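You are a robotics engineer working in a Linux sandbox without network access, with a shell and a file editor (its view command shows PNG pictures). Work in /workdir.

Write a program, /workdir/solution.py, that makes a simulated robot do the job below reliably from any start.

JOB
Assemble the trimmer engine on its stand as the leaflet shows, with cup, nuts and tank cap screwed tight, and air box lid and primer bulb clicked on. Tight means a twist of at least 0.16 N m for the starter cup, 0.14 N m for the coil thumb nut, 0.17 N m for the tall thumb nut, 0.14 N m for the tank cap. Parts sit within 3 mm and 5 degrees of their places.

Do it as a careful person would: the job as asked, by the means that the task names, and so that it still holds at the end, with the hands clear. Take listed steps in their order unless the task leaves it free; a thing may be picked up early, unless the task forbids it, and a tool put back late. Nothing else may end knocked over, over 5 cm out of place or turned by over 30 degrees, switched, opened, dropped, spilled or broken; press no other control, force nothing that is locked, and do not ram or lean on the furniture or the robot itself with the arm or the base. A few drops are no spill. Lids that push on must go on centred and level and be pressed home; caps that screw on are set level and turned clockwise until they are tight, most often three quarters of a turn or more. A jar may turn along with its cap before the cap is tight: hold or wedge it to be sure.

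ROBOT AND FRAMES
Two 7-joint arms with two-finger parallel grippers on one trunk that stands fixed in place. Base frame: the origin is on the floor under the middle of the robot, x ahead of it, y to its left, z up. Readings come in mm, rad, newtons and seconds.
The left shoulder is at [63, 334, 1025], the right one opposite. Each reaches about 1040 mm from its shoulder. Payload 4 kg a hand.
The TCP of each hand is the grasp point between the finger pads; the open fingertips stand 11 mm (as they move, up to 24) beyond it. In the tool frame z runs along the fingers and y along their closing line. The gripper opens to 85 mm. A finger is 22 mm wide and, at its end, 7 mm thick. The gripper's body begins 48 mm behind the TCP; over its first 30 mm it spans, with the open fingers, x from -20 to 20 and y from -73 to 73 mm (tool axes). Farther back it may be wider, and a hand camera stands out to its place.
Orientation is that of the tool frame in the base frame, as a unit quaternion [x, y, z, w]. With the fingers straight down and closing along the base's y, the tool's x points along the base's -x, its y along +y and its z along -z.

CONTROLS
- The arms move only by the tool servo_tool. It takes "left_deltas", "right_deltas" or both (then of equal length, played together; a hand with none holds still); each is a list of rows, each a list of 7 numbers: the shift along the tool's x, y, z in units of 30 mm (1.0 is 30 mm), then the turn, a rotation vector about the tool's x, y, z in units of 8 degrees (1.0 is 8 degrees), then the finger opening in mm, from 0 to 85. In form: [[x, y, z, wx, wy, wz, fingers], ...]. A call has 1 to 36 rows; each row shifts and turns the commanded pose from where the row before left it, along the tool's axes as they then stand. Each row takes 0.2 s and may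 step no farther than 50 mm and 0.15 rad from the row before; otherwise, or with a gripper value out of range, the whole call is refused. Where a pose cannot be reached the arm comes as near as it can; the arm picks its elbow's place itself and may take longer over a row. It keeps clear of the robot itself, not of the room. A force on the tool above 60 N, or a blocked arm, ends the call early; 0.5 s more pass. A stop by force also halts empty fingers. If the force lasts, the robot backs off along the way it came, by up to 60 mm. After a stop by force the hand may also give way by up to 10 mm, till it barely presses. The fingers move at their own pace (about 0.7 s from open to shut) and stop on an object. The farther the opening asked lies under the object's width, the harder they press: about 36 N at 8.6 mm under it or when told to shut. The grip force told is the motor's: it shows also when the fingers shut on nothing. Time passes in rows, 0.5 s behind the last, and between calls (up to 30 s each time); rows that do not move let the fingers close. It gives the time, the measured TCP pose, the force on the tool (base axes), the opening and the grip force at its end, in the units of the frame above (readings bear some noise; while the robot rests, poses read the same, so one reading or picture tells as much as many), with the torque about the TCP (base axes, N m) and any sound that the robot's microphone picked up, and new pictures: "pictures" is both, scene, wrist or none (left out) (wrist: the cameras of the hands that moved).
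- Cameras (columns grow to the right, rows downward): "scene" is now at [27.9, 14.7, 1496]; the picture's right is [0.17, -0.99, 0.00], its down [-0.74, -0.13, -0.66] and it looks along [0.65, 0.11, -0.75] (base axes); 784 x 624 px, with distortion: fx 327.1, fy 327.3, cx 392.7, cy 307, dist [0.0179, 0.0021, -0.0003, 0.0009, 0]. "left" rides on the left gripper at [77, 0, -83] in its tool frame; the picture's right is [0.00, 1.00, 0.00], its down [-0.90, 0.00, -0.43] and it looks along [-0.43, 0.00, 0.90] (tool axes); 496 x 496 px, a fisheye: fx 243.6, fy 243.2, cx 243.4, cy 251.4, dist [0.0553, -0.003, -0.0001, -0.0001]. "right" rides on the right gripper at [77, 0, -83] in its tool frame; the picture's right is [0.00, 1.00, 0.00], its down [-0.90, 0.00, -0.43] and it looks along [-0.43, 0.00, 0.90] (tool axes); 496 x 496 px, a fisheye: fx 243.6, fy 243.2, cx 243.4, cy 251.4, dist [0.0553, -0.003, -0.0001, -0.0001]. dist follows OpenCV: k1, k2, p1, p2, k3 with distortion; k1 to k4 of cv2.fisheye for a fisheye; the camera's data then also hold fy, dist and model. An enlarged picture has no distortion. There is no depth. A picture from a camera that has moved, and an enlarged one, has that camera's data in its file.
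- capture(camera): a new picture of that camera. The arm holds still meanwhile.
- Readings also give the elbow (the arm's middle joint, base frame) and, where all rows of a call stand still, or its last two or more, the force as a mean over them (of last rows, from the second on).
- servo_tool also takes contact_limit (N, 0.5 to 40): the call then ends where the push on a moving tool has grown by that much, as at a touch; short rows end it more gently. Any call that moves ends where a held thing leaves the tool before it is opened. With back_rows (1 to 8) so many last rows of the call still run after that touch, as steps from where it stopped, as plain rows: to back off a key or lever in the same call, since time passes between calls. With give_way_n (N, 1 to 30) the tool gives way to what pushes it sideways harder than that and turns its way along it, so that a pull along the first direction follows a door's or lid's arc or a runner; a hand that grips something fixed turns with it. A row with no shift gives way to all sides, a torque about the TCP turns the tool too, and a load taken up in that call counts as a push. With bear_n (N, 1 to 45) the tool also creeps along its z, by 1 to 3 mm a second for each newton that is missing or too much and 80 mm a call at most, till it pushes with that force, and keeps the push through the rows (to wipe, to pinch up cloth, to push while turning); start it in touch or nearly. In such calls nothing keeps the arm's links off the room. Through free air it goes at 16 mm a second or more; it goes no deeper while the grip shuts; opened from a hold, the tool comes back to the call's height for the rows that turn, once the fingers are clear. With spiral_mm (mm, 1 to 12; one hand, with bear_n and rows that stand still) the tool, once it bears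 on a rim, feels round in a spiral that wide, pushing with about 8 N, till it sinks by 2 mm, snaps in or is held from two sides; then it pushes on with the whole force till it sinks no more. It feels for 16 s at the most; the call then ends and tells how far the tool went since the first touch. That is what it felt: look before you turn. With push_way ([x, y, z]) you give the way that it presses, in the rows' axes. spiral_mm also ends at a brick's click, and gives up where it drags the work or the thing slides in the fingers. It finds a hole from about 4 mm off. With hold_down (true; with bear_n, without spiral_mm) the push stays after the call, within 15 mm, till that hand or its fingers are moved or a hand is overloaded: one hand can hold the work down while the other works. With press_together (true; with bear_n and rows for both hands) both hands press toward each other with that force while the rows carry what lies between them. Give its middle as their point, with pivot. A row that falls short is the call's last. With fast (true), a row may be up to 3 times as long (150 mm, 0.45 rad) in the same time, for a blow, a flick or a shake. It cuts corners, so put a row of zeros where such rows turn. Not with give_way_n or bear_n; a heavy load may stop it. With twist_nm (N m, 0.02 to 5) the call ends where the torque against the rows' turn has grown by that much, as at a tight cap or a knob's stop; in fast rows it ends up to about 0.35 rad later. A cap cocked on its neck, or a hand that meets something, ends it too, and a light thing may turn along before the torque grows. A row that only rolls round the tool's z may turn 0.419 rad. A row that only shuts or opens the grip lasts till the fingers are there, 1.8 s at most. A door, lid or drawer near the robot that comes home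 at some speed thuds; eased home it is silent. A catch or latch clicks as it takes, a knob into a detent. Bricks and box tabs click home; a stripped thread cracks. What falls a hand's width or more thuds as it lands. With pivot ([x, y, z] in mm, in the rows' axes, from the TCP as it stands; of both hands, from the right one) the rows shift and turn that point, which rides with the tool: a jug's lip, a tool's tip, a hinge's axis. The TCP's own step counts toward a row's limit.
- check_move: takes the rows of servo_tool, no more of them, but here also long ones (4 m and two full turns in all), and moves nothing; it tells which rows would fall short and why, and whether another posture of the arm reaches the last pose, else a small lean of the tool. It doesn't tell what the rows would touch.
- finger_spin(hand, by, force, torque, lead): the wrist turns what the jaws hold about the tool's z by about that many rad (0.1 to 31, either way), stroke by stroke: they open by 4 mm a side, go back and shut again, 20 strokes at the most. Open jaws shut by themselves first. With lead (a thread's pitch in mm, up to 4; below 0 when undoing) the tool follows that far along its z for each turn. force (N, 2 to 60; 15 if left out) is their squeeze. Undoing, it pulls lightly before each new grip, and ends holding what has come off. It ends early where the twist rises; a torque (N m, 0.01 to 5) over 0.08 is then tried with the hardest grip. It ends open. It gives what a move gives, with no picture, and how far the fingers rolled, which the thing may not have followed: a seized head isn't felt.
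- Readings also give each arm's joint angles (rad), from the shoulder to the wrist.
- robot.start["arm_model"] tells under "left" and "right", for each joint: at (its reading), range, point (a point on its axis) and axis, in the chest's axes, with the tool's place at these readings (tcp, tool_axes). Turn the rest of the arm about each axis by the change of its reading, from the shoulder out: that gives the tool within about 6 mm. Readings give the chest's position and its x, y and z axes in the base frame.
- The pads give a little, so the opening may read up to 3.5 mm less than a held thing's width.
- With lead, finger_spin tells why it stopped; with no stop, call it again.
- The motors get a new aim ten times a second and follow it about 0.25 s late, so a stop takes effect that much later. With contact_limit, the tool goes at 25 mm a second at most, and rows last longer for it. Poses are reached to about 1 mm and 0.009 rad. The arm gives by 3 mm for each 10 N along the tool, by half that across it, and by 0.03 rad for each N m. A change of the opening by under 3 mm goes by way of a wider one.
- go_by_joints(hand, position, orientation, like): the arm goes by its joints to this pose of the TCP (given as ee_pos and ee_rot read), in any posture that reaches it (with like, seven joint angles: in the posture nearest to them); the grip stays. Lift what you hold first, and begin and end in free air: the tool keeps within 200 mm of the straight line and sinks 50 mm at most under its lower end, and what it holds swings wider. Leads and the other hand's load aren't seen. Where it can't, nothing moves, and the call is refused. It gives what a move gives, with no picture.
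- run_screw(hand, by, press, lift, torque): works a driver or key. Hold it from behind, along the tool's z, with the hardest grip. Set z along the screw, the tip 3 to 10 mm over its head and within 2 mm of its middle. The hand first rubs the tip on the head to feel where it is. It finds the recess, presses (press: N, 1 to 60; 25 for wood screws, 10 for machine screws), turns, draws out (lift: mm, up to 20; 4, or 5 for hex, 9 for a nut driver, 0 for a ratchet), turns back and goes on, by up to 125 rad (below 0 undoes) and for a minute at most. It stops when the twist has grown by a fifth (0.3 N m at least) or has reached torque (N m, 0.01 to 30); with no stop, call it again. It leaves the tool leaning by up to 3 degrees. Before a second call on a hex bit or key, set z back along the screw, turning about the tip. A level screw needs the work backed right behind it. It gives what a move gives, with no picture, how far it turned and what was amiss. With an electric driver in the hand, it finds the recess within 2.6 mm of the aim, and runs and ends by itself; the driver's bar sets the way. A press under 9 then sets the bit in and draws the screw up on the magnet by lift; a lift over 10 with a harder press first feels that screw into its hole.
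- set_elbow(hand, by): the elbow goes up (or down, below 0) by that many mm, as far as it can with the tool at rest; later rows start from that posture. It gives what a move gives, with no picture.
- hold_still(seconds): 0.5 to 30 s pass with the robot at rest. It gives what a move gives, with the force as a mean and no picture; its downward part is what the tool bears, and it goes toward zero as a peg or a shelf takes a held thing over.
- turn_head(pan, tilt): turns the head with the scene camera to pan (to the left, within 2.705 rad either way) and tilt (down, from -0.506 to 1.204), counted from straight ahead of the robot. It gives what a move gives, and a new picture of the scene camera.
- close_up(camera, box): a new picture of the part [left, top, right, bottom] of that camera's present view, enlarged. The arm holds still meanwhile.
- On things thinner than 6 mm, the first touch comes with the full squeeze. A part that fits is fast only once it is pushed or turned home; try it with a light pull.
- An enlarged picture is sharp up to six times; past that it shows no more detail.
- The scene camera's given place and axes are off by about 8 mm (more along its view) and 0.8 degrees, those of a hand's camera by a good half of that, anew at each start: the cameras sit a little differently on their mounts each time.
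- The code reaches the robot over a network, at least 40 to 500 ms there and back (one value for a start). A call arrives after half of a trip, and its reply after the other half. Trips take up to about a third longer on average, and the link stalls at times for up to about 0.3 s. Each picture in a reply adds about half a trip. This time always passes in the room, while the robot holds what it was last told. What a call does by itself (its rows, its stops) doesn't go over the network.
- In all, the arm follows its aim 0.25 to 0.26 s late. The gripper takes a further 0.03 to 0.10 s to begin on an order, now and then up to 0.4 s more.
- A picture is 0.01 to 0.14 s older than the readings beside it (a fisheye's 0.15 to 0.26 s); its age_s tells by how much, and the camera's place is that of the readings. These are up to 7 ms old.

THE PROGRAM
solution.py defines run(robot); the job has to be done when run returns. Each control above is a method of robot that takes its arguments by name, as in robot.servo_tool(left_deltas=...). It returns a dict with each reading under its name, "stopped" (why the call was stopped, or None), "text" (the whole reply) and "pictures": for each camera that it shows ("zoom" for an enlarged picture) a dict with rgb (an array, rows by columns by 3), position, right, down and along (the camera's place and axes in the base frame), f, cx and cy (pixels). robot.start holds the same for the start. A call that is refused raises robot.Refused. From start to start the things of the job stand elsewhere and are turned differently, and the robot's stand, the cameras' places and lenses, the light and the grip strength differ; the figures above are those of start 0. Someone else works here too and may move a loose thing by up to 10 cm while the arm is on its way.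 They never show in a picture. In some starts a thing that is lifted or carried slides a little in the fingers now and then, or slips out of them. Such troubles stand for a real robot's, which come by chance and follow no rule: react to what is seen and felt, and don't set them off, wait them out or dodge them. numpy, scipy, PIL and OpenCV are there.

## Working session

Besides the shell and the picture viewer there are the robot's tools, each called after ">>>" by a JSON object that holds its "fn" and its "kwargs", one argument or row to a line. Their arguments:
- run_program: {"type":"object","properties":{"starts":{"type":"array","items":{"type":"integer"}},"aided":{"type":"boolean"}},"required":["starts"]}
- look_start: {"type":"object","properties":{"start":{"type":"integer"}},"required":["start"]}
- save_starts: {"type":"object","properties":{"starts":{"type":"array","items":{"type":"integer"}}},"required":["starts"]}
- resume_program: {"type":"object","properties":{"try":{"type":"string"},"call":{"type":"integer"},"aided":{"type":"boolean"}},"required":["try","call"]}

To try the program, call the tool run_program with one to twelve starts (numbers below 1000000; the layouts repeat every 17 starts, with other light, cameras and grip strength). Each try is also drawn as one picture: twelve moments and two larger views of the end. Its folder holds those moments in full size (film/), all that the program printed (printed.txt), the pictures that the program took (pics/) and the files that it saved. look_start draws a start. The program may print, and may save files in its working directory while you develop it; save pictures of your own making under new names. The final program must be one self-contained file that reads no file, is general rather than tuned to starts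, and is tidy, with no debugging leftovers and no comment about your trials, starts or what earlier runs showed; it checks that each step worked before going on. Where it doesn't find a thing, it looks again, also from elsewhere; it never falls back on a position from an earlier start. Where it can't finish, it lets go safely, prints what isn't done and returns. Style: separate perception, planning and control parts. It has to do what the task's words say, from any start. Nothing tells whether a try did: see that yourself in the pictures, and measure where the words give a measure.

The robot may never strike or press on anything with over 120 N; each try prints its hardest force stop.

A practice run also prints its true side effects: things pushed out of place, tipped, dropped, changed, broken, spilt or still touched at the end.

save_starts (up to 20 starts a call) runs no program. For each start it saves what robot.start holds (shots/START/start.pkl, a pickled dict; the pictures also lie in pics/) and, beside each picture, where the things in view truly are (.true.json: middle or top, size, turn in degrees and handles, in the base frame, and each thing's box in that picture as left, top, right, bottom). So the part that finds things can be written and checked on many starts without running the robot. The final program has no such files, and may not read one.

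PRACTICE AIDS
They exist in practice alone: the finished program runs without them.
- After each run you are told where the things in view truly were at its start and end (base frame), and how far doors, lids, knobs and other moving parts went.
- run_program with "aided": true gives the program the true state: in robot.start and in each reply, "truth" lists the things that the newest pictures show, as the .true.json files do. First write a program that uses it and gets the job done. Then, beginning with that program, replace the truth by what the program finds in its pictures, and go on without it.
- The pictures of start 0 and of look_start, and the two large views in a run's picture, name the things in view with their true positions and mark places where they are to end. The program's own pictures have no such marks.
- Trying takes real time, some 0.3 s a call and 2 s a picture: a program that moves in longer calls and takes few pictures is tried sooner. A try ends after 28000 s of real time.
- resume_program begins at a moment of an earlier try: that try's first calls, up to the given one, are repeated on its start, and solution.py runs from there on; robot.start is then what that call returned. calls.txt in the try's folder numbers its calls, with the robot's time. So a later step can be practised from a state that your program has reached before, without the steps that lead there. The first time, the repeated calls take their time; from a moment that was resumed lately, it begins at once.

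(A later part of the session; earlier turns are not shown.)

```bash
cd /workdir; ls; ls dev dev/src; wc -l dev/src/*.py; cat dev/build.py; cat dev/harness.py; cat dev/x8.py
```

```text
dev
pics
runs
shots
solution.py
start0
dev:
base.py
build.py
cal1.py
cal2.py
cal3.py
cal4.py
cal5_cam.pkl
cal5_mix.pkl
cal5_tool.pkl
cal_a.pkl
cal_all.pkl
data0.py
dn.py
dn.sh
ed.py
fake.py
fitparts.py
fitstand.py
geo.py
harness.py
layouts.pkl
lg.py
m.png
m1.png
m2.png
mont.py
nt.sh
offline.py
pics.py
sh.py
solution_prev.py
src
src_v24
src_v27
survey.py
t.py
tchg.py
tfind.py
tlook.py
tpath.py
tplan.py
tright.py
x1.py
x2.py
x3.py
x4.py
x7.py
x8.py
x_survey.py

dev/src:
a_geometry.py
b_models.py
c_view.py
d_finding.py
e_reach.py
f_plan.py
g_arm.py
h_work.py
i_skills.py
   253 dev/src/a_geometry.py
   214 dev/src/b_models.py
   205 dev/src/c_view.py
   251 dev/src/d_finding.py
    99 dev/src/e_reach.py
   361 dev/src/f_plan.py
   157 dev/src/g_arm.py
   237 dev/src/h_work.py
   414 dev/src/i_skills.py
  2191 total
import sys,glob,re
src=''.join(open(f).read() for f in sorted(glob.glob('/workdir/dev/src/*.py')))
if len(sys.argv)==1:
    src=''.join(l for l in src.splitlines(True) if not re.match(r'\s*(note|state|dump)\(',l))
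for t in sys.argv[1:]: src+='\n\n'+open('/workdir/dev/'+t).read()
compile(src,'solution.py','exec')
open('/workdir/solution.py','w').write(src)


# ---- dev harness ----
import pickle, copyreg, traceback, time as _time
np.set_printoptions(suppress=True, precision=2, linewidth=200)
def fmt(a):
    if isinstance(a,(float,np.floating)): return '%.2f'%a
    if isinstance(a,np.ndarray): return '['+' '.join('%.2f'%v if abs(v)<1 else '%.1f'%v for v in a.ravel())+']'
    return str(a)
def note(*a):
    line='%d: '%Spy.count+' '.join(fmt(x) for x in a)
    open('notes.txt','a').write(line+'\n')
class Spy:
    count=0; robot=None; pics=0; truth=None
    def __getattr__(self,name):
        if name.startswith('__'): raise AttributeError(name)
        f=getattr(Spy.robot,name)
        if not callable(f) or isinstance(f,type): return f
        def call(**k):
            r=f(**k); Spy.count+=1
            if r.get('truth'): Spy.truth=r['truth']
            brief={a:(('%d rows'%len(b)) if a.endswith('deltas') else b) for a,b in k.items() if a not in('pictures',)}
            open('calls.log','a').write('#%d %s %s\n%s\n'%(Spy.count,name,brief,r.get('text','')))
            return r
        return call
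def _ids():
    g=globals(); d={id(v):k for k,v in g.items() if (isinstance(v,type) and v.__module__==Spy.__module__) or isinstance(v,(Kind,Shape))}
    d.update({id(s):'STEPS[%d]'%i for i,s in enumerate(STEPS)}); d.update({id(s.kind.shape):'STEPS[%d].kind.shape'%i for i,s in enumerate(STEPS)}); return d
def save_state(name,obj):
    ids=_ids()
    class P(pickle.Pickler):
        def persistent_id(self,o): return 'Spy()' if isinstance(o,Spy) else None
        def reducer_override(self,o):
            if id(o) in ids: return (eval,('__import__("builtins")._G.get(%r) or eval(%r,__import__("builtins")._G)'%(ids[id(o)],ids[id(o)]),))
            return NotImplemented
    with open(f'state_{name}.pkl','wb') as f: P(f).dump((Spy.count,obj))
    note('== state',name,'call',Spy.count)
def load_state(run,name):
    import glob,builtins
    builtins._G=globals()
    d=glob.glob(f'/workdir/runs/{run}')[0]
    class U(pickle.Unpickler):
        def persistent_load(self,p): return Spy()
    Spy.count,obj=U(open(f'{d}/state_{name}.pkl','rb')).load(); return obj
_look=Arm.look
def _logged_look(self,target,radius):
    v=_look(self,target,radius)
    pickle.dump(dict(rgb=v.rgb,f=v.focal,cx=v.centre[0],cy=v.centre[1],pose=v.pose,tool=self.pose,gap=self.gap),open('v%03d.pkl'%Spy.count,'wb'))
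    return v
Arm.look=_logged_look
def tail(arm):
    t=arm.reply['text'].split('head pan, tilt')[-1].split('\n',1)
    return t[1][:200].replace('the commanded pose now lies on the row','').replace('\n',' | ') if len(t)>1 else ''
def state(h,name):
    note(name,'at',untwist(inverse(h.plan.goal)@h.carried),'F',h.arm.force,'M',h.arm.moment,h.arm.gap,tail(h.arm))
_names={id(v):k for k,v in list(globals().items()) if isinstance(v,Shape)}
_names.update({id(s.kind.shape):s.kind.name for s in STEPS})
def _pack(v):
    return dict(rgb=v.rgb,f=v.focal,cx=v.centre[0],cy=v.centre[1],pose=v.pose,screens=[(round(2*(sh.slabs[0].pose[1,3]-3.5)),p) for sh,p in v.screens])
def _truth():
    t=Spy.truth
    return t.get('things',t) if isinstance(t,dict) else t
def dump(tag,views,known,**k):
    t=_truth()
    if t and 'kind' in k:
        key=k['kind'].split()[-1]
        note('   truth',[(np.round(x['centre']).astype(int).tolist(),x.get('tilt')) for x in t if x['name'].split()[-1]==key and (key!='nut' or x['name']==k['kind'])])
    pickle.dump(dict(views=[_pack(v) for v in views],known=[(_names[id(s)],p) for s,p in known],truth=t,**k),open('%s%04d.pkl'%(tag,Spy.count),'wb'))
_likely=likely_spots
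def likely_spots(views,kind,relief,known,fixtures):
    t0=_time.time(); r=_likely(views,kind,relief,known,fixtures)
    note('spots',np.round(r),'%.0fs'%(_time.time()-t0)); dump('wide',views,known,kind=kind.name); return r
_complete=complete
def complete(place,part):
    try:
        if _complete(place,part): return True
        note('GAVE UP',part.kind.name)
    except Exception:
        note('CRASH',traceback.format_exc())
        for arm in place.arms.values():
            arm.set_opening(arm.gap+10); arm.follow([shift(z=50)@arm.pose])
    part.done=True
    return True
def resume(robot,run,name):
    Spy.robot=robot
    place=load_state(run,name)
    for arm in place.arms.values(): arm.read(robot.start)
    return place
_run=run
def run(robot):
    Spy.robot=robot
    _run(Spy())
import os,re,resource
_start=int(re.findall(r'start(\d+)',os.getcwd()+' start0')[0]); _rng=np.random.default_rng(_start)
_armed=[False]; _crashes=[]
_carry=Carrying.carry
def _dropping_carry(self,pose):
    if not (_armed[0] and isinstance(self,Placing)): return _carry(self,pose)
    _armed[0]=False; arm=self.arm; pl=self.place; load=apply(self.hold,self.shape.cloud); rel=pl.relief()
    line=carrying_line(arm.reach,rel,arm.pose,pose@inverse(self.hold),load,pl.places)
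    path=plan_path(arm.reach,rel,line,np.vstack([HAND_BODY.cloud,fingers_shape(round(arm.gap)).cloud,load]))
    n=int(len(path)*(0.3+0.7*_rng.random())); rows=arm.rows(path[:n+3],48)
    for r in rows[-3:]: r[6]=min(85.,self.width+14)
    arm.play(rows)
    note('DROP',self.part.kind.name,'%d/%d'%(n,len(path)),(path[min(n,len(path)-1)]@self.hold)[:3,3].round())
    arm.play(arm.still(4))
    raise Trouble('dropped')
Carrying.carry=_dropping_carry
def _skip(self): self.part.fast=True; self.part.pose=self.plan.goal
Screwing.work=Pressing.work=_skip
_find=Workplace.find_again
def _logged_find(self,part):
    t0=_time.time(); note('FIND',part.kind.name); _find(self,part)
    note('FOUND',apply(part.pose,part.kind.shape.middle).round(),round(lean(part.pose)),'%.0fs'%(_time.time()-t0))
Workplace.find_again=_logged_find
NEEDS={1:[0],4:[2,3],5:[4],6:[4],9:[8],12:[10,11],13:[12],15:[14],16:[15],17:[15]}
def _now(place): return max(a.reply['time_s'] for a in place.arms.values())
def assemble(place):
    place.get_ready(); ok={}
    for k,part in enumerate(place.parts):
        ok[k]=False
        if _now(place)>2100: break
        if not all(ok[j] for j in NEEDS.get(k,[])): continue
        _armed[0]=True; t0=_now(place); _limit[0]=t0+420
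        try: ok[k]=_complete(place,part)
        except Exception as e:
            note('GAVE UP',part.kind.name,e if isinstance(e,(Trouble,TimeoutError)) else traceback.format_exc())
            if not isinstance(e,(Trouble,TimeoutError)):
                _crashes.append(1)
                if len(_crashes)>1: return
            for arm in place.arms.values():
                arm.set_opening(arm.gap+10); arm.follow([shift(z=50)@arm.pose])
        _limit[0]=1e9
        note('RESULT',k,part.kind.name,ok[k],round(_now(place)-t0),'s','rss',resource.getrusage(0).ru_maxrss//1024); part.done=True
        print(k,'ok' if ok[k] else 'FAILED',end='; ')
        with suppress(Trouble): place.remember(place.survey())
_limit=[1e9]; _lr=Workplace.look_round
def _limited(self,*a):
    if _now(self)>_limit[0]: raise TimeoutError('too long')
    return _lr(self,*a)
Workplace.look_round=_limited
_print=print
def print(*a,**k):
    if k or 'Not done' in a[0]: _print(*a,**k)
```

```bash
cd /workdir/dev/src; cat a_geometry.py b_models.py
```

```text
import math
from contextlib import suppress
from dataclasses import dataclass, replace
from functools import cached_property, lru_cache
from itertools import islice, product
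from operator import attrgetter, itemgetter

import cv2
import numpy as np
from scipy.spatial import ConvexHull
from scipy.spatial.transform import Rotation

# ======================================================================
# Geometry: poses are 4x4 matrices, lengths are in mm, angles in degrees
# ======================================================================

UP = np.array([0.0, 0.0, 1.0])
first = itemgetter(0)


def frame(position=(0, 0, 0), rotation=None):
    pose = np.eye(4)
    pose[:3, 3] = position
    if rotation is not None:
        pose[:3, :3] = rotation
    return pose


def shift(x=0.0, y=0.0, z=0.0):
    return frame((x, y, z))


def turn(axis, degrees):
    pose, sine, cosine = np.eye(4), math.sin(math.radians(degrees)), math.cos(math.radians(degrees))
    a, b = {'x': (1, 2), 'y': (2, 0), 'z': (0, 1)}[axis]
    pose[a, a], pose[a, b], pose[b, a], pose[b, b] = cosine, -sine, sine, cosine
    return pose


def twist(six):
    """Pose from a shift and a rotation vector in degrees."""
    return frame(six[:3], Rotation.from_rotvec(np.radians(six[3:])).as_matrix())


def untwist(pose):
    return np.r_[pose[:3, 3], np.degrees(Rotation.from_matrix(pose[:3, :3]).as_rotvec())]


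def inverse(pose):
    return frame(-pose[:3, :3].T @ pose[:3, 3], pose[:3, :3].T)


def apply(pose, points):
    return np.asarray(points, float) @ pose[:3, :3].T + pose[:3, 3]


def unit(vectors):
    return vectors / np.maximum(np.linalg.norm(vectors, axis=-1, keepdims=True), 1e-9)


def wrap(degrees, period=360.0):
    return (degrees + period / 2) % period - period / 2


def heading(pose):
    return math.degrees(math.atan2(pose[1, 0], pose[0, 0]))


def lean(pose):
    """Angle between a pose's z axis and the vertical."""
    return math.degrees(math.acos(np.clip(pose[2, 2], -1, 1)))


def flat(x, y, z, yaw=0.0):
    return shift(x, y, z) @ turn('z', yaw)


def box_distance(a, b):
    """Signed distance from a box, given how far beyond its faces a point lies along two axes."""
    return np.sqrt(np.maximum(a, 0) ** 2 + np.maximum(b, 0) ** 2) + np.minimum(np.maximum(a, b), 0)


class Slab:
    """An upright box with rounded corners; a cylinder when the corners take it all.

    `edges` names the outlines that show in pictures: t(op), b(ottom) and the s(ides).
    `soft` is the radius of the bottom and the top edge. A `hole` is cut out of its shape.
    """

    def __init__(self, length, width, corner, bottom, top, at=(0, 0), soft=(0.0, 0.0),
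                 edges='tbs', hole=False, pose=None):
        self.core = np.array([length / 2 - corner, width / 2 - corner])
        self.corner, self.bottom, self.top = corner, bottom, top
        self.soft, self.edges, self.hole = soft, edges, hole
        self.pose = shift(*at) @ (np.eye(4) if pose is None else pose)
        self.back = inverse(self.pose)

    def outline(self, z, spacing):
        """Points and outward normals round the slab at a height."""
        least = 5 if not self.core.any() else 1 if self.corner > 1.6 else 0
        per_corner = int(np.clip(round(self.corner * math.pi / 2 / spacing), least, 14))
        centres, angles = [], []
        signs = np.array([(1, 1), (-1, 1), (-1, -1), (1, -1), (1, 1)])
        for k in range(4):
            count = min(round(2 * self.core[k % 2] / spacing), 24)
            share = np.r_[np.zeros(per_corner), (np.arange(count) + 0.5) / max(count, 1)][:, None]
            centres.append((signs[k] * (1 - share) + signs[k + 1] * share) * self.core)
            angles.append(k + np.r_[(np.arange(per_corner) + 0.5) / max(per_corner, 1), np.ones(count)])
        angles = np.concatenate(angles) * math.pi / 2
        normals = np.c_[np.cos(angles), np.sin(angles), np.zeros(len(angles))]
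        points = np.c_[np.vstack(centres), np.full(len(angles), z)] + self.corner * normals
        return apply(self.pose, points), normals @ self.pose[:3, :3].T

    def flanks(self, eye, spacing):
        """Points and tangents of the two lines where the side turns away from an eye."""
        eye = apply(self.back, eye)
        low, high = self.bottom + self.soft[0], self.top - self.soft[1]
        count = int(np.clip(round((high - low) / spacing), 1, 10))
        z = low + (high - low) * (np.arange(count) + 0.5) / count
        points, tangents = [], []
        for side in (1, -1):
            centre = np.zeros(2)
            for _ in range(3):
                way = eye[:2] - centre
                cosine = self.corner / max(math.hypot(*way), 1e-6)
                angle = math.atan2(way[1], way[0]) + side * math.acos(min(cosine, 1))
                normal = np.array([math.cos(angle), math.sin(angle)])
                centre = np.sign(normal) * self.core
            points.append(np.c_[np.tile(centre + self.corner * normal, (count, 1)), z])
            tangents.append(np.tile(UP * (cosine < 0.8), (count, 1)))
        return apply(self.pose, np.vstack(points)), np.vstack(tangents) @ self.pose[:3, :3].T


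def rod(diameter, bottom, top, **options):
    return Slab(diameter, diameter, diameter / 2, bottom, top, **options)


def bore(diameter, bottom, top, **options):
    return rod(diameter, bottom, top, **{'edges': 'tb', 'hole': True, **options})


def mark(length, width, corner, z, **options):
    """A flat marking on a level face."""
    return Slab(length, width, corner, z - 0.1, z + 0.1, edges='t', **options)


class Shape:
    """A solid made of slabs, with the edges by which it is seen."""

    def __init__(self, *slabs, spacing=2.5):
        self.slabs, self.spacing = slabs, spacing
        self.solids = [s for s in slabs if not s.hole]
        self.hollow = np.array([s.hole for s in slabs])
        self.backs = np.array([s.back[:3] for s in slabs]).transpose(1, 2, 0)
        self.measures = np.array([(*s.core, s.corner, s.bottom, s.top, *s.soft) for s in slabs]).T
        rims = [np.zeros((0, 11))]
        for slab in slabs:
            for name, z, soft, way in (('b', slab.bottom, slab.soft[0], -1), ('t', slab.top, slab.soft[1], 1)):
                if name in slab.edges:
                    points, normals = slab.outline(z, spacing)
                    axes = np.tile(way * slab.pose[:3, 2], (len(points), 1))
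                    free = self._free(slab, points - 0.3 * soft * (normals + axes))
                    rims.append(np.c_[points, normals, axes, np.full(len(points), soft), free])
        self.rims = np.vstack(rims)
        self.hulls = [np.vstack([s.outline(z, 6.0)[0] for z in (s.bottom, s.top)]) for s in self.solids]
        self.skin = np.vstack(self.hulls)
        low, high = self.skin.min(axis=0), self.skin.max(axis=0)
        self.middle, self.height = (low + high) / 2, high[2]
        self.size = float(np.linalg.norm(self.skin - self.middle, axis=1).max())

    @cached_property
    def cloud(self):
        """Points all over the sides and the underside."""
        points = []
        for slab in self.solids:
            spacing = 3.0 + 0.03 * max(slab.core.max(), slab.corner)
            layers = np.linspace(slab.bottom, slab.top, int((slab.top - slab.bottom) / 14) + 2)
            points += [slab.outline(z, spacing)[0] for z in layers]
            rim = points[-len(layers)]
            rings = int((slab.core.min() + slab.corner) / 7)
            points += [(rim + (rim.mean(axis=0) - rim) * k / rings)[::k] for k in range(1, rings + 1)]
        return np.vstack(points)

    @cached_property
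    def centre_of_mass(self):
        low, high = self.skin.min(axis=0), self.skin.max(axis=0)
        grid = low + (high - low) * (np.indices((20, 20, 20)).reshape(3, -1).T + 0.5) / 20
        return grid[self.distance(grid) < 0].mean(axis=0)

    def resting_sides(self):
        """The outward normals of the sides on which the shape may come to rest, the steadiest first."""
        faces = ConvexHull(self.skin - self.centre_of_mass).equations
        normals, heights = faces[:, :3], -faces[:, 3]
        overhang = np.array([(normals @ under - heights).max() for under in normals * heights[:, None]])
        return normals[[k for k in np.lexsort((heights, overhang.round(2))) if overhang[k] < 0.03 * self.size]]

    def _free(self, slab, points):
        """Which of a slab's edge points are not merged into other slabs."""
        others = [s is not slab and s.hole == slab.hole and s.top - s.bottom > 0.3 for s in self.slabs]
        return np.all(self._distances(points)[:, others] > 0.05, axis=1)

    def _distances(self, points):
        """Signed distances of points (rows) from the slabs (columns)."""
        length, width, corner, bottom, top, soft_bottom, soft_top = self.measures
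        x, y, z = points @ self.backs[:, :3] + self.backs[:, 3:]
        x, y = np.abs(x) - length, np.abs(y) - width
        under, over = bottom + soft_bottom - z, z - top + soft_top
        soft, ends = np.where(under > over, soft_bottom, soft_top), np.maximum(under, over)
        return box_distance(box_distance(x, y) + soft - corner, ends) - soft

    def distance(self, points):
        """Signed distance of points from the surface."""
        each = self._distances(points)
        return np.maximum(each[:, ~self.hollow].min(axis=1), 0.25 - each[:, self.hollow].min(axis=1, initial=1e9))

    def contour(self, eye):
        """All edge points and tangents as seen from an eye, and which of them are real edges."""
        corners, out, axes, soft, free = np.split(self.rims, [3, 6, 9, 10], axis=1)
        ways = eye - corners + soft * (out + axes)
        sideways, endways = (ways * out).sum(axis=1), (ways * axes).sum(axis=1)
        grazing = sideways * endways < 0
        angle = np.where(grazing, np.arctan2(np.abs(sideways), np.abs(endways)), math.pi / 4)[:, None]
        points = [corners + soft * ((np.cos(angle) - 1) * out + (np.sin(angle) - 1) * axes)]
        tangents = [np.cross(axes, out)]
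        real = [(free[:, 0] > 0) & (grazing | (soft[:, 0] <= 1.0))]
        for slab in self.solids:
            if 's' in slab.edges:
                on, along = slab.flanks(eye, self.spacing)
                points.append(on)
                tangents.append(along)
                real.append(along.any(axis=1))
        return np.vstack(points), np.vstack(tangents), np.concatenate(real)

    def hides(self, points, eye, margin=-0.15):
        """Which points this shape hides from an eye; both are given in the shape's frame."""
        ways = unit(eye - points)
        nearest = ((self.middle - points) * ways).sum(axis=1)
        miss = np.linalg.norm(points + nearest[:, None] * ways - self.middle, axis=1)
        half = np.sqrt(np.maximum((self.size + abs(margin)) ** 2 - miss ** 2, 0))
        gone, end = np.maximum(nearest - half, 0.6), np.minimum(nearest + half, np.linalg.norm(eye - points, axis=1))
        hidden = np.zeros(len(points), bool)
        open_ = np.flatnonzero(gone < end)
        while len(open_):
            room = self.distance(points[open_] + gone[open_, None] * ways[open_]) - margin
            hidden[open_] = room < 0
            gone[open_] += np.maximum(room, np.minimum(0.6 + 0.1 * gone[open_], 3))
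            open_ = open_[(room >= 0) & (gone[open_] < end[open_])]
        return hidden


def on_floor(shape, pose, spot):
    """A shape's pose, shifted so that it rests on the level of a spot with its middle over it."""
    return frame(np.subtract(spot, (*apply(pose, shape.middle)[:2], apply(pose, shape.skin)[:, 2].min()))) @ pose


# ======================================================================
# What the leaflet and the kit say: shapes, grips and the order of assembly
# ======================================================================

def pair(make):
    return [make(1), make(-1)]


# The stand's frame: origin on the bench under the crankshaft, x toward the cylinder, z up.
PLATE = Slab(235, 320, 1.5, 0, 7.5, at=(47.5, 5), edges='t')
STAND = Shape(
    PLATE,
    *[rod(6.8, 0, 8.2, at=(47.5 + a * 107.2, 5 + b * 149.9), edges='t') for a in (1, -1) for b in (1, -1)],
    rod(90, 7, 55, edges=''),
    rod(112.7, 54, 60, soft=(0, 0.5), edges='t'),
    Slab(97.3, 94.6, 14, 54, 60, at=(48.65, 0), soft=(0, 0.5), edges='t'),
    Slab(20, 148, 10, 54, 60, edges=''),
    rod(37.9, 59, 60.6, edges='t'),
    *[rod(7.6, 59, 60.9, at=(a * 21.2, b * 30.8), edges='t') for a in (1, -1) for b in (1, -1)],
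    rod(19.2, 59, 62.7, edges='t'),
    rod(12, 59, 91.1, soft=(0, 1), edges='s'),
    rod(8, 90, 104.2, soft=(0, 1.2), edges=''),
    *pair(lambda s: rod(5, 59, 92.3, at=(62, s * 26), soft=(0, 1), edges='s')),
    *pair(lambda s: rod(12, 59, 108.7, at=(0, s * 64), soft=(0, 0.8), edges='s')),
    *pair(lambda s: rod(6, 108, 130.5, at=(0, s * 64), soft=(0, 1), edges='')),
    Slab(44, 60, 2, 7, 62, at=(120.5, 0), edges=''),
    Slab(60, 14, 5, 26, 42, at=(145, 0), edges=''),
    Slab(58, 46, 6, 7, 50, at=(66, 62), edges=''),
    Slab(35.3, 33.2, 3, 25, 50.6, at=(65.4, -70.5), soft=(2, 2), edges='t'),
    Slab(60.8, 48.8, 5, 7, 54.2, at=(66, -116), soft=(0, 0.5), edges='t'),
    Slab(55.1, 43.3, 3, 46.2, 54.3, at=(66, -116), hole=True, edges=''),
    Slab(60, 28, 1, 7, 12, at=(10, -116), edges=''),
    rod(23.4, 7, 46.3, at=(-4, -116), soft=(0, 0.6), edges='ts'),
    rod(7.7, 46, 53.3, at=(-4, -116), soft=(0, 1.5), edges='ts'),
    Slab(135.5, 26.4, 2, 7, 20, at=(20, 121.7), soft=(0, 0.8), edges='t'),
    Slab(24, 80, 2, 7, 18, at=(0, 75), edges=''),
    *pair(lambda s: rod(6, 19, 35.8, at=(20 + s * 54, 121.7), soft=(0, 1.2), edges='s')),
    spacing=4)

LEAFLET = Shape(Slab(302, 421, 0.5, -2, 0, pose=turn('y', -59.5) @ shift(151), edges='t'),
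                Slab(150, 421, 0.5, 0, 3, at=(75, 0), edges=''), spacing=10)

# Colours against that of the bench, as logarithms: lightness, red over green, green over blue.
METAL, WHITE, GREY, SLATE, BLACK = (0.05, -0.03, 0), (0.45, -0.02, 0), (-0.5, -0.02, -0.03), (-0.85, -0.05, -0.14), (-1.35, -0.03, -0.06)
BEIGE, CREAM, GOLD, BRASS = (-0.1, 0.02, 0.04), (0, 0.03, 0.19), (-0.42, 0.1, 0.6), (-0.32, 0.19, 0.79)
YELLOW, ORANGE, BLUE, TEAL = (-0.35, 0.2, 1.65), (-0.28, 0.36, 0.75), (-0.41, -0.62, -0.56), (-0.37, -0.72, -0.13)


@dataclass(frozen=True)
class Grip:
    """Where the pads take a part: the width there, the height of the fingertips' lowest corner
    and of the top of the gripped face, the hand's heading on the part (None: any), the point
    between the pads, how far that lies off their middle toward the camera's side, and the cost
    of using this grip rather than the best."""
    width: float
    low: float
    high: float
    heading: float = None
    at: tuple = (0.0, 0.0)
    aside: float = 0.0
    cost: float = 0.0


@dataclass(frozen=True, eq=False)
class Kind:
    """A sort of part. Its frame is at its foot, turned as on the stand.

    `period` is the turn after which it looks the same again (0: round); a `reversible` part is the same upside down.
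    """
    name: str
    shape: Shape
    colour: tuple
    period: float
    grips: tuple
    reversible: bool = False

    @cached_property
    def rests(self):
        """The likeliest poses in which the part may lie on a floor at z = 0, its middle over the origin."""
        sides, turns = [-UP], np.array([turn('z', yaw)[:3, :3] for yaw in range(0, 360, self.period or 5)])
        for side in self.shape.resting_sides():
            new = np.max(turns @ side @ np.transpose(sides)) < math.cos(math.radians(13))
            if new and not (self.reversible and side[2] > 0.9):
                sides.append(side)
        poses = [on_floor(self.shape, turn('y', math.degrees(math.acos(np.clip(-z, -1, 1))))
                          @ turn('z', -math.degrees(math.atan2(y, x))), (0, 0, 0)) for x, y, z in sides]
        return sorted(poses, key=lambda pose: apply(pose, self.shape.centre_of_mass)[2])[:6]

    def headings(self, rest):
        """Turns about the vertical that cover all looks of the part in a resting pose."""
        period = self.period if abs(rest[2, 2]) > 0.99 else 360
        return np.arange(0, period or 1, np.clip(300 / self.shape.size, 7.5, 15))


def thumb_nut(stem, shoulder, head, height, hole):
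    return Shape(rod(stem, 0, shoulder + 1, edges='bs'), rod(head, shoulder, height, soft=(0.5, 0.5)),
                 bore(hole, 0, height), spacing=1.5)


FLYWHEEL = Kind('flywheel', Shape(
    rod(87.6, 0, 11.3, soft=(0.5, 0.5)), rod(78, 1, 17, edges=''),
    rod(33.9, 1, 28.6, soft=(0, 0.5), edges='ts'), bore(13.2, 0, 28.6, edges='t')), METAL, 0, (Grip(34, 19, 28),))
CUP = Kind('starter cup', Shape(
    rod(35, 0, 16.3, soft=(0.5, 0.5)), bore(28.9, 5.7, 16.3, edges='t'), bore(9.9, 0, 5.6), spacing=1.5),
    GOLD, 0, (Grip(35, 3, 16),))
SPACER = Kind('coil spacer', Shape(
    rod(14, 0, 10, soft=(0.3, 0.3)), bore(5.7, 0, 10), spacing=1.2),
    WHITE, 0, (Grip(14, 1.5, 10, aside=-2), Grip(14, 1.5, 10, aside=5, cost=6)), reversible=True)
COIL = Kind('ignition coil', Shape(
    Slab(17.9, 69.4, 4, 0, 8.6, soft=(0.3, 0.3)),
    Slab(33, 21.6, 3, 0, 19.3, at=(5.1, 0), soft=(2, 2)), mark(29, 17.6, 1, 19.3, at=(5.1, 0)),
    *pair(lambda s: Slab(20, 8.4, 0.1, 0, 8.6, at=(-9, s * 16.5))),
    *pair(lambda s: bore(6.5, 0, 8.6, at=(0, s * 26))), spacing=2),
    SLATE, 360, (Grip(21.6, 10, 18, 0, (3, 0)), Grip(69.4, 1.5, 8.6, 0, aside=-3, cost=40)))
COIL_NUT = Kind('coil thumb nut', thumb_nut(12.6, 12.8, 19.3, 22, 6.3), BRASS, 0, (Grip(19.6, 12, 22, aside=-2),))
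BULB = Kind('primer bulb', Shape(
    rod(20.9, 0, 9, soft=(0.5, 0.5)), rod(19.8, 1, 20.1, soft=(0, 9.85), edges='ts'), spacing=1.5),
    TEAL, 0, (Grip(21, 1.5, 9),))
FILTER = Kind('air filter', Shape(
    Slab(54, 42, 3, 0, 17.9, soft=(0.6, 0.6)), mark(47.2, 35.2, 0.3, 17.9)),
    ORANGE, 180, (Grip(42, 9.5, 18, 0), Grip(54, 9.5, 18, 90, cost=6)))
LID = Kind('air box lid', Shape(
    Slab(67.6, 55.5, 9, 0, 20.2, soft=(0.5, 2.5)), *[mark(2.8, 33.8, 1, 20.2, at=(7 * k, 0)) for k in range(-3, 4)]),
    GREY, 180, (Grip(55.5, 6, 18, 0), Grip(67.6, 6, 18, 90, cost=6)))
MOUNT = Kind('tank mount', Shape(
    rod(20.9, 0, 7.5, soft=(0.5, 0.5)), rod(11.9, 1, 19.2, soft=(0, 1.5), edges='ts'), bore(6.8, 0, 19.2),
    spacing=1.5), BLACK, 0, (Grip(12, 8.5, 18), Grip(21, 1.5, 7.5, aside=-4, cost=40)))
TANK = Kind('fuel tank', Shape(
    Slab(81.3, 55.3, 10, 0, 51.1, soft=(3, 5.4)), rod(30.5, 50, 66, soft=(0, 0.8), edges='s'),
    bore(24.8, 46, 66, edges='t'), Slab(129.7, 22, 11, 0, 5.3, soft=(0.3, 0.3)),
    *pair(lambda s: bore(13.1, 0, 5.3, at=(s * 54, 0)))),
    CREAM, 180, (Grip(55.3, 22, 46, 0), Grip(31, 53, 66, cost=6)))
CAP = Kind('tank cap', Shape(rod(40.6, 0, 18.5, soft=(0.5, 2)), spacing=1.5), YELLOW, 0, (Grip(41, 4, 17),))
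COVER = Kind('fan cover', Shape(
    rod(105.7, 0, 52.9, soft=(0.3, 1.5)), Slab(93.7, 87.7, 12, 0, 52.9, at=(46.85, 0), soft=(0.3, 1.5)),
    rod(54.2, 52, 62.4, soft=(0, 0.8), edges='ts'), bore(44.1, 0, 62.4, edges='t'),
    Slab(17.9, 145.6, 8.95, 48.4, 52.9, soft=(0.3, 1)), *pair(lambda s: bore(7.2, 48.4, 52.9, at=(0, s * 64))),
    *[mark(3, 55.6, 1.4, 52.9, at=(59.8 + 8 * k, 0)) for k in range(4)], spacing=3.5),
    BLUE, 360, (Grip(54, 54, 62),))
STARTER = Kind('pull starter', Shape(
    rod(83.6, 0, 18.4, soft=(0.5, 4)), rod(49, 5, 31.7, soft=(0, 2), edges='s'), mark(45, 45, 22.5, 31.7),
    Slab(18.8, 146.6, 9.4, 0, 6, soft=(0.3, 0.3)), *pair(lambda s: bore(7.2, 0, 6, at=(0, s * 64))),
    rod(13.2, -24.2, 24.2, at=(-61.9, 0, 11.6), pose=turn('x', 90), soft=(0.6, 0.6)),
    rod(10.2, -58, -40, at=(0, 0, 11.6), pose=turn('y', 90), edges='s'), spacing=3),
    BEIGE, 360, (Grip(49, 20.5, 30),))
TALL_NUT = Kind('tall thumb nut', thumb_nut(13.4, 16.2, 23.6, 24.8, 6.5), BLACK, 0,
                (Grip(23.6, 9, 25, aside=-2), Grip(23.6, 13, 25, aside=-3, cost=6)))


@dataclass(frozen=True)
class Thread:
    """The pitch of a thread and the twist (N m) at which it is tight."""
    pitch: float
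    tight: float


@dataclass(frozen=True, eq=False)
class Step:
    """A part and its seat on the stand. It meets its pin `entry` above the seat, and slides down
    to `rest` above it; from there it is screwed on its `thread`, or pressed until it `clicks`."""
    kind: Kind
    seat: tuple
    entry: float
    rest: float = 0.0
    thread: Thread = None
    clicks: bool = False


STEPS = (
    Step(FLYWHEEL, (0, 0, 62.9), 41.5),
    Step(CUP, (0, 0, 92), 13, 4.2, Thread(1.25, 0.16)),
    *pair(lambda s: Step(SPACER, (62, s * 26, 60), 32.3)),
    Step(COIL, (62, 0, 70), 22.3),
    *pair(lambda s: Step(COIL_NUT, (62, s * 26, 78.2), 14, 4.8, Thread(0.8, 0.14))),
    Step(BULB, (-4, -116, 46), 7, 1, clicks=True),
    Step(FILTER, (66, -116, 46.2), 8),
    Step(LID, (66, -116, 49.2), 15, 1, clicks=True),
    *pair(lambda s: Step(MOUNT, (20 + s * 54, 121.7, 20), 15.8)),
    Step(TANK, (20, 121.7, 27.5), 11.7),
    Step(CAP, (20, 121.7, 79.3), 14.2, 6.7, Thread(3, 0.14)),
    Step(COVER, (0, 0, 60), 48),
    Step(STARTER, (0, 0, 113), 17.5),
    *pair(lambda s: Step(TALL_NUT, (0, s * 64, 119), 11.5, 6, Thread(1.0, 0.17))),
)


# The hand, in the tool's frame.
CAMERA_MOUNT = shift(77, 0, -83) @ turn('y', -25.5) @ turn('z', 90)
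WIDEST = 85.0
PAD_HALF_WIDTH = 11.0


def fingertip(gap):
    """How far the fingertips stand beyond the TCP: they swing forward as they close."""
    return math.sqrt(57.5 ** 2 - (gap / 2 - 5.6) ** 2) - 33.1


@lru_cache(maxsize=None)
def fingers_shape(gap):
    tip, half = fingertip(gap), gap / 2
    knuckle = 58 + gap / 5.5
    return Shape(
        *pair(lambda s: Slab(22, 7, 0.5, tip - 38, tip, at=(0, s * (half + 3.5)), edges='')),
        *pair(lambda s: Slab(20, 13, 0.5, tip - 40, tip - 16, at=(0, s * (half + 6.5)), edges='')),
        *pair(lambda s: Slab(28, 24, 2, tip - 56, tip - 36, at=(0, s * (half + 12)), edges='')),
        *pair(lambda s: Slab(38, 36, 2, tip - 70, tip - 50, at=(0, s * (half + 16)), edges='')),
        Slab(40, 2 * knuckle, 3, -80, min(tip - 62, -48), edges=''))


HAND_BODY = Shape(
    Slab(76, 130, 20, -150, -78, edges=''), rod(100, -330, -150, edges=''),
    Slab(50, 50, 5, -125, -72, at=(80, 0), edges=''), Slab(50, 100, 10, -200, -140, at=(60, 0), edges=''))
```

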